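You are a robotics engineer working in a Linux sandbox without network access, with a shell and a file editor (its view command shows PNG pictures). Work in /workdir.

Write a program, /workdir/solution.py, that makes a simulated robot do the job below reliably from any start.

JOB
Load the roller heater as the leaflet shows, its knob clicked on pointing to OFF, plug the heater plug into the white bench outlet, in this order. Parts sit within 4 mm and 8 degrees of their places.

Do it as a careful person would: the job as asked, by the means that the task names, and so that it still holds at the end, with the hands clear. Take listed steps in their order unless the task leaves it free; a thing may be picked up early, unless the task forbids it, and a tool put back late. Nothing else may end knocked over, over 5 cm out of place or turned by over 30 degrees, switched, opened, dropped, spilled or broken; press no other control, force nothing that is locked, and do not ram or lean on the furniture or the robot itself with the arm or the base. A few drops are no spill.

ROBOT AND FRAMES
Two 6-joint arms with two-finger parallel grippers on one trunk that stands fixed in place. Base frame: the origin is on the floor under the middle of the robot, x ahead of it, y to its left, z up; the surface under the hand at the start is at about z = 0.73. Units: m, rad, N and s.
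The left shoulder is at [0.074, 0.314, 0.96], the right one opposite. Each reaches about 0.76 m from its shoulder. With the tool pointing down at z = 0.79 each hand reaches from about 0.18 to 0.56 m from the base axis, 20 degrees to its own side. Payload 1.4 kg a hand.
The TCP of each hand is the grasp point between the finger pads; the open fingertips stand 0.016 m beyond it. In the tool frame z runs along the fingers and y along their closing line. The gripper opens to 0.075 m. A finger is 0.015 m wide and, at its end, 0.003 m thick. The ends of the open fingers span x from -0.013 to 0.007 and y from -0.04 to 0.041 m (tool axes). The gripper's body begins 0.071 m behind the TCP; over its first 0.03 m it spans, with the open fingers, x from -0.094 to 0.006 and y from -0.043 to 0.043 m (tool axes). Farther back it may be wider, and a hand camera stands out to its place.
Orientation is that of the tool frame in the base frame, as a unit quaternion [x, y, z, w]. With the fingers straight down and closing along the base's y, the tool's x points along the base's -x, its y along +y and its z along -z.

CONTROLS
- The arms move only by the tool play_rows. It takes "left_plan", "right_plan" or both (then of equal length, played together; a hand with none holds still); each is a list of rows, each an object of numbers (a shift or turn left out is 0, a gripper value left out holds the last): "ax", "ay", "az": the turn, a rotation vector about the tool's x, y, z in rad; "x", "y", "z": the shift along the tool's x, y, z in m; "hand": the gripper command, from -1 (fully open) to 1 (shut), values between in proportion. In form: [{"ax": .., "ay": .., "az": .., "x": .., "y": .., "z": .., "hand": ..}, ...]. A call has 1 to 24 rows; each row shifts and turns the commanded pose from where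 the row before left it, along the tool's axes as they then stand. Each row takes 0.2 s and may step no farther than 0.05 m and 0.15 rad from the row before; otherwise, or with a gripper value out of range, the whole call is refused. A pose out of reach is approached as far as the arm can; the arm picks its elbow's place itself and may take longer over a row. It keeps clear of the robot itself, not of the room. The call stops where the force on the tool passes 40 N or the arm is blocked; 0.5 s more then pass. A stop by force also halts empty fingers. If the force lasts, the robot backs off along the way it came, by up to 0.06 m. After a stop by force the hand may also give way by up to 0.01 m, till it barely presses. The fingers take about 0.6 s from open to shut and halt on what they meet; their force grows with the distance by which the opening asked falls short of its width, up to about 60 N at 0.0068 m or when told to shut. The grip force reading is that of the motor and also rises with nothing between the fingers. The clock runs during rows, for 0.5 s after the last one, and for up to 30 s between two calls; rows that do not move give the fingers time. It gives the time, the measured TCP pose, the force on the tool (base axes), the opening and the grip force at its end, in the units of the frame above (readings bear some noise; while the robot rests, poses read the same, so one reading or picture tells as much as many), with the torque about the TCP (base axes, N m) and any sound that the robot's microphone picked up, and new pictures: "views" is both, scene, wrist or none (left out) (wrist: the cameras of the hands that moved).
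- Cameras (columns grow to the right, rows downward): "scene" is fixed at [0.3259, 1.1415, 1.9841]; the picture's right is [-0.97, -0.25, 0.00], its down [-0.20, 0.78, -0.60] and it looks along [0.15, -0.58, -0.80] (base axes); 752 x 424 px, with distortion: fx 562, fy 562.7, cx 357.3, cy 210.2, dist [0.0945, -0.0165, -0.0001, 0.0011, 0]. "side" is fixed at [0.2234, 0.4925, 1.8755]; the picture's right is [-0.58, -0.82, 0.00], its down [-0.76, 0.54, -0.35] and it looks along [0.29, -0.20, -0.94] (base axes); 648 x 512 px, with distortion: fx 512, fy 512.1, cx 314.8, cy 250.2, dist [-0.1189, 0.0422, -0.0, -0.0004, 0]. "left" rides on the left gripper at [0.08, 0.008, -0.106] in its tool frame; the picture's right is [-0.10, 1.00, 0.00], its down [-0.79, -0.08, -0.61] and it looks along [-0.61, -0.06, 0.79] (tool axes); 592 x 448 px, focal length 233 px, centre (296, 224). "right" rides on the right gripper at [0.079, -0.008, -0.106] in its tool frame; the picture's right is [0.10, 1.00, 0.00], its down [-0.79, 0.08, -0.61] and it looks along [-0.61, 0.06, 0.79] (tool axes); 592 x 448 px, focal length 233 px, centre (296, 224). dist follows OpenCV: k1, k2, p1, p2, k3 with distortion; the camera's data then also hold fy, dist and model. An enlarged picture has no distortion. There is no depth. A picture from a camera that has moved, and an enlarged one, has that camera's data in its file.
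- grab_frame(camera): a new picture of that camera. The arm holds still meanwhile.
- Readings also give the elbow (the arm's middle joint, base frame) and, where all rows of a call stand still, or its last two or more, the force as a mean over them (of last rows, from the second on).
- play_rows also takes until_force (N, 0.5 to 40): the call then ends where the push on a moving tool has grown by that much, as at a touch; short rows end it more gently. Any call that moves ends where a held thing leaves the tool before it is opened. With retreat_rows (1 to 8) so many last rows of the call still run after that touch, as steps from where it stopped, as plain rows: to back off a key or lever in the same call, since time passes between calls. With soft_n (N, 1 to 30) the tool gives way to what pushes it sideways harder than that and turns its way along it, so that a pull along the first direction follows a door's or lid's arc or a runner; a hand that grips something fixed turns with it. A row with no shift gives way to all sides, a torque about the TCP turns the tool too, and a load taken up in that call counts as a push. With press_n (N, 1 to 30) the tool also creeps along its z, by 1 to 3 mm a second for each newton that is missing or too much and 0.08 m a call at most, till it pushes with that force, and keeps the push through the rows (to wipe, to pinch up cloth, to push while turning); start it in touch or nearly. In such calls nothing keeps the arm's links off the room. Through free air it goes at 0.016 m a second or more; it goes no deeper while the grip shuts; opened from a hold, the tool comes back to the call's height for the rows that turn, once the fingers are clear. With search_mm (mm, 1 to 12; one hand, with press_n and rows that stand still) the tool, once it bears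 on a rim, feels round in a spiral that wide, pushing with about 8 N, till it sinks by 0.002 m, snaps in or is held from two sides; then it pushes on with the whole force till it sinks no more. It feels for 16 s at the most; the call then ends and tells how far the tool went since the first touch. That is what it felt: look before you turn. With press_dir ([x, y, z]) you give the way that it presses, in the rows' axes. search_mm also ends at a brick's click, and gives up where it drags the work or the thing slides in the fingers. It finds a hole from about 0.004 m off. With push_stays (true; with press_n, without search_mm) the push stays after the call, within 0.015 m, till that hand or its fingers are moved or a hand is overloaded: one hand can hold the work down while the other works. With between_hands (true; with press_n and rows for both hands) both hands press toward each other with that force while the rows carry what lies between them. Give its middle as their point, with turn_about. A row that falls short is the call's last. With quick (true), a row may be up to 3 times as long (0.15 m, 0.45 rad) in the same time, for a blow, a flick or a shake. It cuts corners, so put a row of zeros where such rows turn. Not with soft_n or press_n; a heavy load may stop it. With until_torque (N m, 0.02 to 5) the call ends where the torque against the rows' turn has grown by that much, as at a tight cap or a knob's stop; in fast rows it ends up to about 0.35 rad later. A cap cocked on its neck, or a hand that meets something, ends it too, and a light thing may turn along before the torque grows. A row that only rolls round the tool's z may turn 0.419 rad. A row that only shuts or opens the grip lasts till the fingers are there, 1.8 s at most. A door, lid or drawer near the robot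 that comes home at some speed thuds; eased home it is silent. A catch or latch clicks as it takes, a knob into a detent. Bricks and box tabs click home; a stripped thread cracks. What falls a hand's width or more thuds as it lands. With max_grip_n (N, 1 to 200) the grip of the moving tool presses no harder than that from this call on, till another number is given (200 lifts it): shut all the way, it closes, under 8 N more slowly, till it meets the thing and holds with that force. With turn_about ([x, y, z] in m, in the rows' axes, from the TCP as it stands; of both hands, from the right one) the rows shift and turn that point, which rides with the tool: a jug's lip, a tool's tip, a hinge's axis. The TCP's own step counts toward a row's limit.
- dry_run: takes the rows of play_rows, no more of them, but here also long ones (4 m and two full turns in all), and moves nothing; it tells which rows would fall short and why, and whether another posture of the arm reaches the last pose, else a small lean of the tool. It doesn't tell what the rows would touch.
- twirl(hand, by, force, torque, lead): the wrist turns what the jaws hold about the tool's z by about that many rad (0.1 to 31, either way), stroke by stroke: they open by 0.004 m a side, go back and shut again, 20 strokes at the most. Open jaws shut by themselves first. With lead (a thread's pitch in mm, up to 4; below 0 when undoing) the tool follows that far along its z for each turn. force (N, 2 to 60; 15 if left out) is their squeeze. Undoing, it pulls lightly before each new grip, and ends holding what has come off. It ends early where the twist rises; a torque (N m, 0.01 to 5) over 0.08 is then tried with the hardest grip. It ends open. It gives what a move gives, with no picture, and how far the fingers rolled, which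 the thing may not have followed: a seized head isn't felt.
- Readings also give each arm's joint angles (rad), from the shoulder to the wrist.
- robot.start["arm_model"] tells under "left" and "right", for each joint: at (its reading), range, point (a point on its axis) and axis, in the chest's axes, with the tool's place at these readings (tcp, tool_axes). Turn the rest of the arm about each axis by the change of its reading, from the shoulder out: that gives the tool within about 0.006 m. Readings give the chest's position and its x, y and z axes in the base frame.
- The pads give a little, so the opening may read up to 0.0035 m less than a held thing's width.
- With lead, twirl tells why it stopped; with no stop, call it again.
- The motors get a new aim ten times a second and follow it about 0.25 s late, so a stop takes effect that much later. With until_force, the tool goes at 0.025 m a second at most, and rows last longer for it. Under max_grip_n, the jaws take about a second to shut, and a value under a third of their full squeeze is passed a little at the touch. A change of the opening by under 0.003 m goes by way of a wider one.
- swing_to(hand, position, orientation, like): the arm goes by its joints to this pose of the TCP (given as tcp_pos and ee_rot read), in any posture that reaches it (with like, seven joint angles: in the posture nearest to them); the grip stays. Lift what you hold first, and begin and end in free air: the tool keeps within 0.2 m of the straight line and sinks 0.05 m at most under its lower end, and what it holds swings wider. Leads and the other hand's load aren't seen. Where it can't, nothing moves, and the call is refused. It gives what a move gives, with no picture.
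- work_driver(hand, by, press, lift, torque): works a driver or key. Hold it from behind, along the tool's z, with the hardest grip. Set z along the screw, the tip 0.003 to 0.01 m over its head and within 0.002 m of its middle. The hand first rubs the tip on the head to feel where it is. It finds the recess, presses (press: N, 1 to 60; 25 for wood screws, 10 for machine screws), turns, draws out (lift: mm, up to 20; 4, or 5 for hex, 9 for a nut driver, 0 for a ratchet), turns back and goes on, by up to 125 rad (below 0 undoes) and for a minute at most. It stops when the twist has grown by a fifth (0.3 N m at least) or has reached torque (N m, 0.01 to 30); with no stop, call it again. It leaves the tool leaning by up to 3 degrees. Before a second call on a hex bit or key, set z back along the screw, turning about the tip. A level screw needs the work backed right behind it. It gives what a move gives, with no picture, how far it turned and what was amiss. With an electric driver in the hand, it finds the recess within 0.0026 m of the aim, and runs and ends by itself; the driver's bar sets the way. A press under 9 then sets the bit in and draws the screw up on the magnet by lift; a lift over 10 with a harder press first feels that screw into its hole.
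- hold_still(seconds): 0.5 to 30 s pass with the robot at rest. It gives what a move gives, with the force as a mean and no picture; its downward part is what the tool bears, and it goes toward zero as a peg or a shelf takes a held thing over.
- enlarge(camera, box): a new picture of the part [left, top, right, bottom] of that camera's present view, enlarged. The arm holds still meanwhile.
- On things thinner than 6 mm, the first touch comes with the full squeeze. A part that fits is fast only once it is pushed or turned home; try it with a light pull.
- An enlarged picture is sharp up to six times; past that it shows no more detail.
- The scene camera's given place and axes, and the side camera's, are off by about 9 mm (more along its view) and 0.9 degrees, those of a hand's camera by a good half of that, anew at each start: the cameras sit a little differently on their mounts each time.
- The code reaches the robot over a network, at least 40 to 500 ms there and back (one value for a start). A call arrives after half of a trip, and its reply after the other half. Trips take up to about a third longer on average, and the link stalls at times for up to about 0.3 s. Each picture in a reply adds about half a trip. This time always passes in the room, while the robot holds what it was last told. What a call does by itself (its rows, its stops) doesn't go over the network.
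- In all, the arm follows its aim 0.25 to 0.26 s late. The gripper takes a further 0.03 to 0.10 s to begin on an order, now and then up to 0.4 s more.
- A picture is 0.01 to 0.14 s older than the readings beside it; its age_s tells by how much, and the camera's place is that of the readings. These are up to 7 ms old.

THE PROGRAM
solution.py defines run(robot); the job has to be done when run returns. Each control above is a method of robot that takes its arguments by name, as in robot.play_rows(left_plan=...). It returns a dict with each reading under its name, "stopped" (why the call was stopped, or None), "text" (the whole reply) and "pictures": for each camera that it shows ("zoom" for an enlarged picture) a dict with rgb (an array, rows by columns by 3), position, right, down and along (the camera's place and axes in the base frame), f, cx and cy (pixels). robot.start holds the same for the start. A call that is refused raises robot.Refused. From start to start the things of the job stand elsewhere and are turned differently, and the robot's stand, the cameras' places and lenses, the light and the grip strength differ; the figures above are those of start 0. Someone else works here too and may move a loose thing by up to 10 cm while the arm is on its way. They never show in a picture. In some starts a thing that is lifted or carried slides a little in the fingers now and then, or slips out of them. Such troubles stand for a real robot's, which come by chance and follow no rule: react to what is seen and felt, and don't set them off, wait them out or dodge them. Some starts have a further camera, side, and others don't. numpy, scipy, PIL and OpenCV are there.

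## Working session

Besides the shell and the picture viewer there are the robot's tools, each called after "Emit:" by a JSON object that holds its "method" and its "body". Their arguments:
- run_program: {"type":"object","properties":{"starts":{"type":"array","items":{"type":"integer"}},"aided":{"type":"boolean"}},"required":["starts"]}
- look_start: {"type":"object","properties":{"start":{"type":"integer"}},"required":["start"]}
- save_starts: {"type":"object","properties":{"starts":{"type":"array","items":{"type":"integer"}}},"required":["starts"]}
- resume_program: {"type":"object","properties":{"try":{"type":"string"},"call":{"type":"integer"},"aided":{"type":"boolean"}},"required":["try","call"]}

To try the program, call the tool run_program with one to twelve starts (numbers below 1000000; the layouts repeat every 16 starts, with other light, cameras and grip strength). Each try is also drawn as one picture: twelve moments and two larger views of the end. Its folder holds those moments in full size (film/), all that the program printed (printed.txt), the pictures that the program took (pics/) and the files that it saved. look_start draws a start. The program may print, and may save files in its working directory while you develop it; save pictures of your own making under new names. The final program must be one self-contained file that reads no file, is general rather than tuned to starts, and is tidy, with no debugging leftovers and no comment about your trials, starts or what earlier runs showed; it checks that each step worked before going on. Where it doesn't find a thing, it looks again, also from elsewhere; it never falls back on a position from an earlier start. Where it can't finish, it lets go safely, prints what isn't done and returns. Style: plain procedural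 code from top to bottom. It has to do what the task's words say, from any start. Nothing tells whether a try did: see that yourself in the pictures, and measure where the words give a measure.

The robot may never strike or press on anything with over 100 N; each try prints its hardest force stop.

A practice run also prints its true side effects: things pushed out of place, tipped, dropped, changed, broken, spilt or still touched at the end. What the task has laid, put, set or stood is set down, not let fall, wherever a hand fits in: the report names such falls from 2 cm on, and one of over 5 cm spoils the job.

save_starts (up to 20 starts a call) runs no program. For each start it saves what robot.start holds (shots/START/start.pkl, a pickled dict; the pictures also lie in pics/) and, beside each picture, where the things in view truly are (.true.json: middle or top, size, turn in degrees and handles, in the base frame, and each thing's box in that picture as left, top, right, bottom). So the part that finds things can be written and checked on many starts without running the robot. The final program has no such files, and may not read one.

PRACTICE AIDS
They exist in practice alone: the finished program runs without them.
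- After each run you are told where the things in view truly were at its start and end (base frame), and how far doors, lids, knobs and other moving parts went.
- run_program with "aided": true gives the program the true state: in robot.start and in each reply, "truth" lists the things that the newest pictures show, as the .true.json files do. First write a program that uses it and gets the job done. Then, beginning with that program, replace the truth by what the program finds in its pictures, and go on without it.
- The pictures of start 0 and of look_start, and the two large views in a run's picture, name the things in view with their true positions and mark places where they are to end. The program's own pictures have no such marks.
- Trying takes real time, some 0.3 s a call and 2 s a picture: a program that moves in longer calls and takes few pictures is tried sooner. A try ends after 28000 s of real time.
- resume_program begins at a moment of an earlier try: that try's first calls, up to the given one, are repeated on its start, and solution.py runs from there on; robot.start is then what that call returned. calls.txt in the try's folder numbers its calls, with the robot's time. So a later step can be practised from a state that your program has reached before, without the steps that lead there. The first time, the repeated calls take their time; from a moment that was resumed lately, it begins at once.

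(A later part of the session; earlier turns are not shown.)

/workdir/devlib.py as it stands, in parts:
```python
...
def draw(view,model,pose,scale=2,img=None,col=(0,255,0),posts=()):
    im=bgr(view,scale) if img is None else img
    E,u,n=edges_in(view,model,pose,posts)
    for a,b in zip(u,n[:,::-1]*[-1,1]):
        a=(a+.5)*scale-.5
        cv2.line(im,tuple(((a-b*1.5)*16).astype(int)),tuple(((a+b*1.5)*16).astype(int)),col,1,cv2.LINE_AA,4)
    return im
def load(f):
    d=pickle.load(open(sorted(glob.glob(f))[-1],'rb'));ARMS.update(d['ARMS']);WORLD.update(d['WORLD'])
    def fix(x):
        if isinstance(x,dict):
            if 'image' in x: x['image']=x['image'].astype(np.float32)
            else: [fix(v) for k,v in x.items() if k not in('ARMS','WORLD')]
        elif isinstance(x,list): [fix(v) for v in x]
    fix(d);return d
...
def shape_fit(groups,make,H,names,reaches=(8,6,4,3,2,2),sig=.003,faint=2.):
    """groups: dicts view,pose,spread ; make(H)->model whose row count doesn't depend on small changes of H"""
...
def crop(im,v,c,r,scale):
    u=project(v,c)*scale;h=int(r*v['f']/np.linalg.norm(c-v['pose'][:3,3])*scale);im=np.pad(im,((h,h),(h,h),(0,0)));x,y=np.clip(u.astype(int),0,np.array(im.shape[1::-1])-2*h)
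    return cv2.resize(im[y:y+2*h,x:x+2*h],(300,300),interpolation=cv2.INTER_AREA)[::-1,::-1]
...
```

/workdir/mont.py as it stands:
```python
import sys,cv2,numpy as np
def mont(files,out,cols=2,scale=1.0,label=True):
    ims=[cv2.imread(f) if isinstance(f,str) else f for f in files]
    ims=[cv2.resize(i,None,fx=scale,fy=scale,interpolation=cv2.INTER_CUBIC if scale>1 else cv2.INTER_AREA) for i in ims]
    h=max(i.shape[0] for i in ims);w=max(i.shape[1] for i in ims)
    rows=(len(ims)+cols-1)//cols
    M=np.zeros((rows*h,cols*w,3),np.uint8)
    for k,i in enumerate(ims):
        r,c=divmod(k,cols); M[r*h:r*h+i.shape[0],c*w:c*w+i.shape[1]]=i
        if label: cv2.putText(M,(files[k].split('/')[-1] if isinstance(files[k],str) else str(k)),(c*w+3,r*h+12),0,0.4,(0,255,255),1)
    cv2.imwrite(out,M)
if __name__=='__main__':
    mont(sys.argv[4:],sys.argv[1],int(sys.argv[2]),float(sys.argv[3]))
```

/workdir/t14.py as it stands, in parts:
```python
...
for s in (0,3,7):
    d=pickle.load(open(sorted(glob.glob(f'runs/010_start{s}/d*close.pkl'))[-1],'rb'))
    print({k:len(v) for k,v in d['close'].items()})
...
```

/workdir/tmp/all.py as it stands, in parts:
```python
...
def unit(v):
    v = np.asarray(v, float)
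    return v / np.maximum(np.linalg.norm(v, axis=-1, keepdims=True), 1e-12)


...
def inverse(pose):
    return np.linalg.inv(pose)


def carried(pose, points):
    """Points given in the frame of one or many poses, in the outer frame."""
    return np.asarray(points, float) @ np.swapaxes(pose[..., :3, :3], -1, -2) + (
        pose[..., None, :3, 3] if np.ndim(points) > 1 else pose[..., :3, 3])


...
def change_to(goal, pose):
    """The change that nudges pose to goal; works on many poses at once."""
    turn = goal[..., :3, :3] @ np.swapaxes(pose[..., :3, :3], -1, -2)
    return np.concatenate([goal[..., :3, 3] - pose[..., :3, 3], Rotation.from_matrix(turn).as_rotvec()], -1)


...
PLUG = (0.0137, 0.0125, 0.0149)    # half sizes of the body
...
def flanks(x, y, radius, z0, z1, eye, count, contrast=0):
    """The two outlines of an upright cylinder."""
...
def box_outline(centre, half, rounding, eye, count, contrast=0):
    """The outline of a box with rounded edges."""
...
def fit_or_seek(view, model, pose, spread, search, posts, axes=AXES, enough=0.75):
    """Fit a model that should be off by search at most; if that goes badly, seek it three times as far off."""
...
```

View /workdir/tmp/a.png

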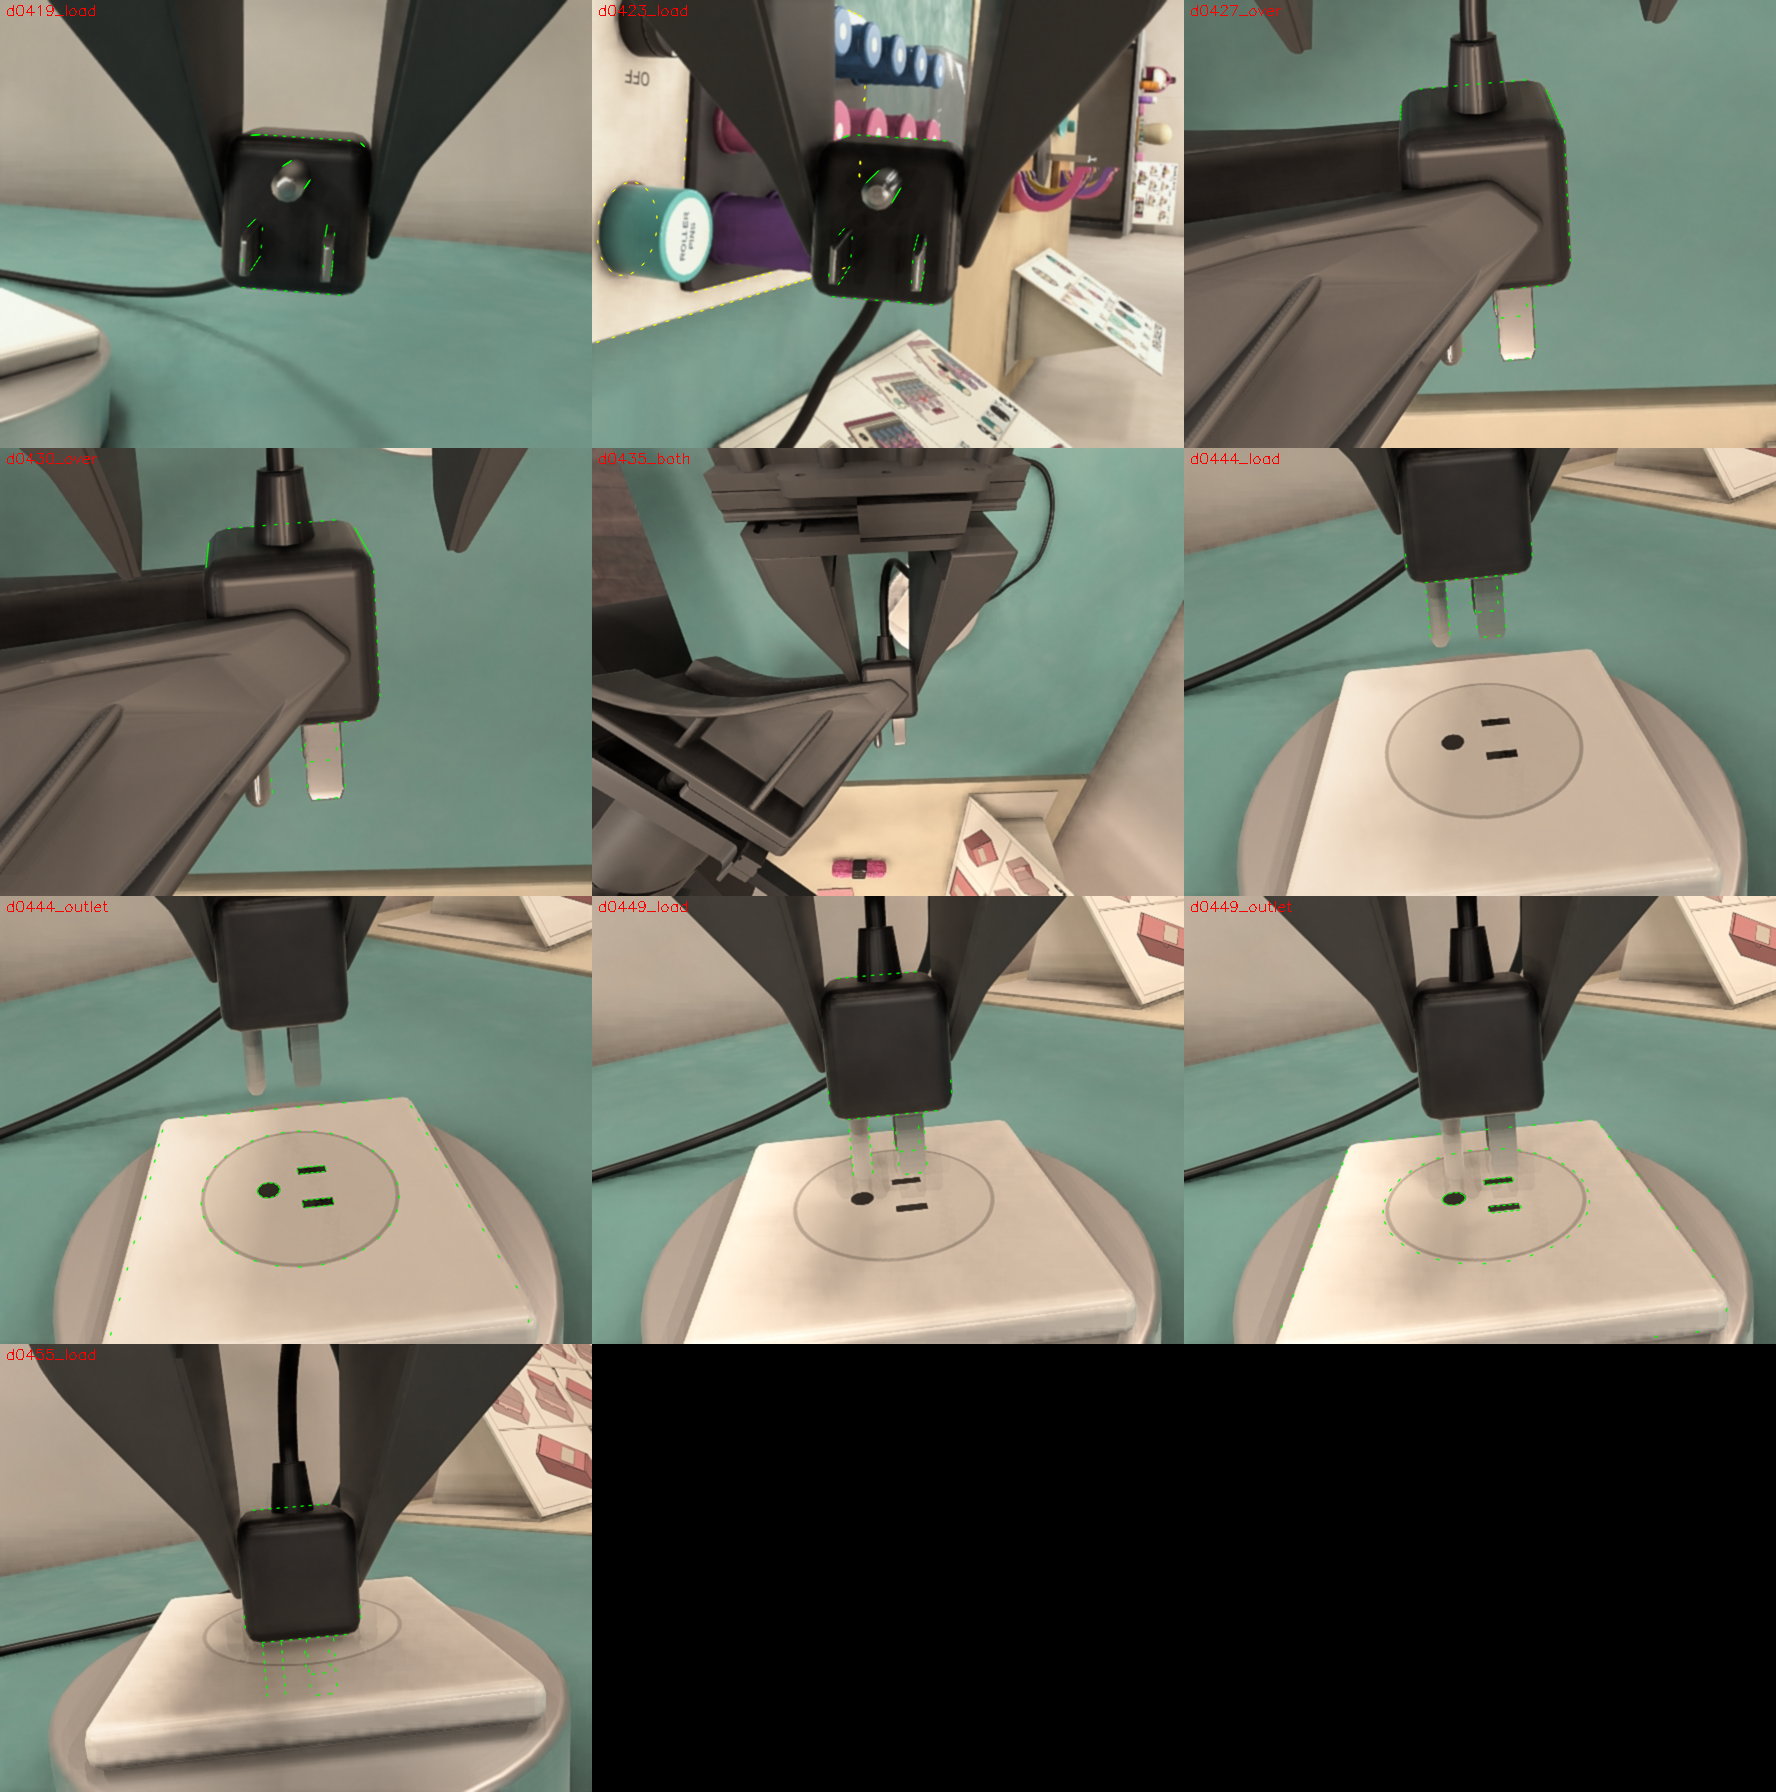

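```bash
cd /workdir; cat > t19.py <<'E'
from devlib import *
G=[]
for n,t in ((419,'load'),(423,'load'),(427,'over'),(430,'over'),(444,'load'),(449,'load')):
    d=load(f'runs/017_start13/d{n:04d}_{t}.pkl');G.append(dict(view=d['view'],pose=d['pose'],spread=[.002]*3+[.05]*3,off=inverse(d['view']['tool'])))
for s in (0,3,7):
    d=pickle.load(open(sorted(glob.glob(f'runs/010_start{s}/d*close.pkl'))[-1],'rb'))
    p=[t for t in d['WORLD']['things'] if t['kind']=='plug'][0]['pose']
    for v in d['close']['plug']:
        if v:
            v['image']=v['image'].astype(np.float32)
            q,sh=fit_or_seek(v,plug_edges,p,[.004]*3+[.03]*3,.004,())
            if sh>.55: G.append(dict(view=v,pose=q,spread=[.002]*3+[.03]*3))
def make(H):
    def m(eye):
        P=(H['x'],H['y'],H['z'])
        body = box_outline((0, 0, P[2]), P, H['r'], eye, (10, 10, 10), 1)
        pins = np.vstack([flanks(H['px'],0, H['pr'], 0.002 - H['pl'], -0.001, eye, 8)] +
                     [box_outline((H['bx'],sg*0.00635, -H['bl'] / 2), (H['bw'], 0.0007, H['bl'] / 2), 0.0002, eye, (2, 0, 4)) for sg in(-1,1)])
        sight = np.linspace(0, 0.04, 20)[:, None, None] * unit(eye - pins[:, :3]) + pins[:, :3]
        return np.vstack([body, pins[~(np.abs(sight - (0, 0, PLUG[2])) < PLUG).all(2).any(0)]])
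    return m
H=dict(x=.0137,y=.0125,z=.0149,r=.0029,px=.0079,pr=.0024,pl=.021,bx=-.004,bl=.016,bw=.0033)
for _ in range(2): H=shape_fit(G,make,H,['x','y','z','r','px','pr','bx','bl','bw'],reaches=(6,4,3,2,2))
for g in G[:6]: print(change_to(g['off']@g['pose'],G[0 if g['view']['hand']=='right' else 4]['off']@G[0 if g['view']['hand']=='right' else 4]['pose'])*1e3)
ims=[crop(draw(g['view'],make(H),g['pose'],3),g['view'],carried(g['pose'],(0,0,.006)),.03,3) for g in G[:12]]
cv2.imwrite('tmp/a.png',cv2.resize(np.vstack([np.hstack(ims[i:i+4]) for i in range(0,12,4)]),None,fx=1.3,fy=1.3))
E
python t19.py
```

```text
[0.81 0.78 0.8  0.74 0.88 0.75 0.79] {'x': 13.83, 'y': 12.83, 'z': 14.85, 'r': 3.54, 'px': 7.89, 'pr': 2.34, 'bx': -4.05, 'bl': 16.22, 'bw': 3.19}
[0.84 0.76 0.82 0.76 0.88 0.76 0.7 ] {'x': 13.84, 'y': 12.84, 'z': 14.86, 'r': 3.53, 'px': 7.9, 'pr': 2.34, 'bx': -4.0, 'bl': 16.24, 'bw': 3.14}
[0. 0. 0. 0. 0. 0.]
[  1.379   0.165  -1.838   7.636 -53.686   9.47 ]
[  5.329   0.247  53.226 -23.051 -30.93    8.798]
[  0.205   1.169  29.91  -18.636 -34.471   8.072]
[0. 0. 0. 0. 0. 0.]
[-0.005 -0.028  0.166  1.429  8.289  3.957]Traceback (most recent call last):
  File "/workdir/t19.py", line 26, in <module>
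    cv2.imwrite('tmp/a.png',cv2.resize(np.vstack([np.hstack(ims[i:i+4]) for i in range(0,12,4)]),None,fx=1.3,fy=1.3))
                                                  ~~~~~~~~~^^^^^^^^^^^^
    return _nx.concatenate(arrs, 1, dtype=dtype, casting=casting)
           ~~~~~~~~~~~~~~~^^^^^^^^^^^^^^^^^^^^^^^^^^^^^^^^^^^^^^^
ValueError: need at least one array to concatenate
```

```bash
cd /workdir; for s in 2 13; do grep -A22 "load_part knob" runs/016_start$s/log.txt | cut -c1-220 | grep -v "settle" | head -16; echo; done; grep -A26 "load_part pot" runs/016_start2/log.txt | cut -c1-220 | head -30
```

```text
 699.4 #357 c70 load_part knob -3.0053
 699.4 #357 c72 relay -1.0164 left
 699.4 #357 c72 approach left knob [470.78 448.72 729.  ] -0.7804 19.9929
 707.2 #360 c73 hover 0.9853 [ 0.77 -0.56 -1.02]
 715.9 #364 c73 grip 28.7 30.0 [-1.    0.23 -0.68 -0.37 -1.88  0.63]
 715.9 #364 c73 tool_for -0.4783
 721.1 #367 c73 load 1.0 [-0.52 -0.21 -1.51 -5.94  5.37  1.55] 28.7
 725.5 #369 c73 set down [ -0.84   0.58  -0.13   3.29 -12.59   1.51] [-0.4  0.1  3.5]
 729.1 #371 c73 load_part knob -1.0164
 729.1 #371 c73 approach left knob [410. 300. 730.] -1.0164 20.0
 736.4 #374 c74 hover 0.9706 [-1.91 -1.68 -1.96]
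 743.0 #377 c74 grip 28.4 30.0 [ -0.4    0.84  -0.18   6.49 -14.86  -0.95]
 743.0 #377 c74 tool_for -0.436
 751.7 #381 c75 load 0.9091 [-0.54 -0.04 -1.55  4.16  1.54  1.99] 28.4
 751.7 #381 c75 heater 0.931 [ 0.77  0.76 -0.1  -2.07 -0.14  2.17]
 759.3 #384 c75   text: the left tool went since the first touch: [-0.0007, 0.0002, -0.001] | stopped in row 4 (left hand): it sank and bears again, or is held from two sides; the commanded pose is now the measured one

 720.0 #342 c70 load_part knob -0.6373
 720.0 #342 c70 approach left knob [382.1  754.26 730.05] -0.6373 24.9925
 727.0 #345 c71 hover 0.9412 [-1.1  -0.84 -0.98]
 735.9 #349 c71 grip 29.1 30.0 [-1.82 -0.76 -1.62  1.05  0.34  1.19]
 735.9 #349 c71 tool_for -0.3539
 746.5 #353 c71 load 0.881 [ -0.48  -0.12  -1.55  -0.13 -18.68   3.06] 29.1
 746.5 #353 c72 heater 0.9773 [ 0.54  0.3   0.04 -1.24  0.44  1.72]
 758.3 #358 c72   text: the left tool went since the first touch: [0.001, -0.0011, -0.0107] | heard: snap | stopped in row 4 (left hand): it sank and bears again, or is held from two sides; the commanded pose is now the 
 758.3 #358 c72 resync left stopped in row 4 (left hand): it sank and bears again, or is held from two sides; the commanded pose is now the measured one False [ 1.9  0.  -5.7]
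 758.3 #358 c72 felt [ 0.01 -0.84  0.59 -2.04  2.59 -2.92] [ 1.9  0.  -5.7]
 762.9 #362 c72 heater 0.9672 [ 0.49 -0.29  0.51 -0.81  0.35  0.9 ]
 762.9 #362 c72 sits 0.9706 [ 0.29 -0.04 -0.32 -1.83 -4.19  3.26]
 762.9 #362 c74 load_part pot -0.9248
 762.9 #362 c76 approach left pot [373.49 489.62 729.84] -0.9248 46.0174
 772.3 #363 c76 renew [ 1.2  -0.6  -0.93  2.63 -5.96 -0.62]
 773.4 #364 c76 renewed [-0.54 -1.92 -2.13 -2.99  1.89 -2.05]

 763.5 #388 c75 load_part pot -0.8783
 763.5 #388 c76 approach left pot [483.19 655.42 729.68] -0.8783 46.0344
 772.3 #390 c76 renew [ 0.09 -1.41 -1.27 -2.12 -7.    2.13]
 773.3 #391 c76 renewed [-0.16 -1.73 -0.67 -5.43 -3.5   1.68]
 774.7 #393 c77 hover 0.9577 [ 0.19  0.82 -0.12]
 779.3 #395 c77 settle left 0 [-1.84  0.94 -5.19  1.06  5.95  0.7 ]
 780.9 #396 c77 settle left 1 [-0.96  0.08 -0.91 -2.56  7.37 -2.41]
 782.7 #397 c77 grip 38.7 40.0 [ 0.48 -0.08 -0.28  2.66 -5.46  0.95]
 782.7 #397 c77 tool_for -0.5537
 792.7 #401 c77 load 0.6786 [-0.68  0.26  1.52 -0.86 25.74  0.93] 38.7
 792.7 #401 c77 heater 0.8286 [ 0.12  0.46  0.7  -0.24  1.36 -0.95]
 794.6 #402 c77 settle left 0 [-0.47 -0.19 -0.39  3.13 -7.16 -0.11]
 814.2 #403 c77   text: the left tool went since the first touch: [0.0006, 0.0005, -0.0004]
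 814.2 #403 c77 resync left None False [-2.3  3.   6.3]
 814.2 #403 c77 felt [  2.52  -1.23  -2.78  16.71 -90.42  29.5 ] [-2.3  3.   6.3]
 817.2 #405 c77 resync left None True [ 0.   0.3 -1.1]
 818.6 #407 c77 heater 0.8148 [ 0.95 -1.66  1.08 -0.42 -0.   -1.56]
 818.6 #407 c78 sits 0.3947 [ 0.31 -0.33 -0.26  1.33  3.87 -0.21]
 818.6 #407 c79 load_part pot -1.4656
 818.6 #407 c80 approach left pot [611.8   91.29 750.87] -1.4656 46.0001
 824.2 #408 c80 renew [  1.61  -6.97  15.23 -26.36 -16.11 -15.1 ]
 825.2 #409 c80 renewed [-0.68 -2.97  3.63 -7.61 -6.78 -6.16]
 826.5 #411 c81 hover 0.7368 [2.04 0.48 0.6 ]
 830.6 #413 c81 settle left 0 [ 1.66  1.89 -2.34  5.14  5.91  7.57]
 832.5 #414 c81 settle left 1 [ 0.07  0.71 -1.84  2.07  1.45  1.37]
 834.2 #415 c81 grip 38.6 40.0 [-0.21  0.66  0.87  7.81  5.01  3.31]
 834.2 #415 c81 tool_for -0.4458
 837.7 #418 c81 load 0.6471 [-1.1  -0.04 -0.29 -3.86 -7.27  3.9 ] 38.6
 837.7 #418 c81 heater 0.8857 [ 0.51  1.01  0.66  0.5   1.78 -0.54]
 839.6 #419 c81 settle left 0 [ 3.03  0.95  0.8  -6.35 -5.12 -1.72]
```

```bash
cd /workdir; grep -h "heard" runs/016_start2/log.txt | cut -c1-200; awk '$2>="#381" && $2<="#388"' runs/016_start2/log.txt | cut -c1-230; sed -n '384p' runs/016_start2/calls.txt;  awk '$2>="#353" && $2<="#358"' runs/016_start13/log.txt | cut -c1-130
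```

```text
 751.7 #381 c75 load 0.9091 [-0.54 -0.04 -1.55  4.16  1.54  1.99] 28.4
 751.7 #381 c75 heater 0.931 [ 0.77  0.76 -0.1  -2.07 -0.14  2.17]
 753.5 #382 c75 settle left 0 [ 1.48 -1.41 -2.7  -3.3  12.26  3.52]
 755.4 #383 c75 settle left 1 [ 0.08  0.27 -0.29  0.78  7.06 -0.06]
 759.3 #384 c75   text: the left tool went since the first touch: [-0.0007, 0.0002, -0.001] | stopped in row 4 (left hand): it sank and bears again, or is held from two sides; the commanded pose is now the measured one
 759.3 #384 c75 resync left stopped in row 4 (left hand): it sank and bears again, or is held from two sides; the commanded pose is now the measured one False [ 1.8 -1.   0.7]
 759.3 #384 c75 felt [-0.51 -0.03  0.05 -2.76 -7.56 -1.74] [ 1.8 -1.   0.7]
 763.5 #388 c75 heater 0.9437 [ 0.8   0.15 -0.02 -0.84  0.6  -0.19]
 763.5 #388 c75 sits 0.9412 [ 0.03  0.36 -0.72 -2.   -0.41  6.8 ]
 763.5 #388 c75 load_part pot -0.8783
 763.5 #388 c76 approach left pot [483.19 655.42 729.68] -0.8783 46.0344
384 759.3 s play_rows
 746.5 #353 c71 load 0.881 [ -0.48  -0.12  -1.55  -0.13 -18.68   3.06] 29.1
 746.5 #353 c72 heater 0.9773 [ 0.54  0.3   0.04 -1.24  0.44  1.72]
 748.6 #354 c72 settle left 0 [  1.63  -1.29   0.46 -11.45   7.26   1.67]
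 750.5 #355 c72 settle left 1 [-2.91  0.96 -2.79 -2.86  9.12 -0.37]
 752.5 #356 c72 settle left 2 [-0.41  0.71 -0.69  1.23  1.02  0.28]
 754.5 #357 c72 settle left 3 [ 0.13 -0.43 -0.19  3.77  0.97 -1.35]
 758.3 #358 c72   text: the left tool went since the first touch: [0.001, -0.0011, -0.0107] | heard: snap | stopped in row 4 (left
 758.3 #358 c72 resync left stopped in row 4 (left hand): it sank and bears again, or is held from two sides; the commanded pose i
 758.3 #358 c72 felt [ 0.01 -0.84  0.59 -2.04  2.59 -2.92] [ 1.9  0.  -5.7]
```

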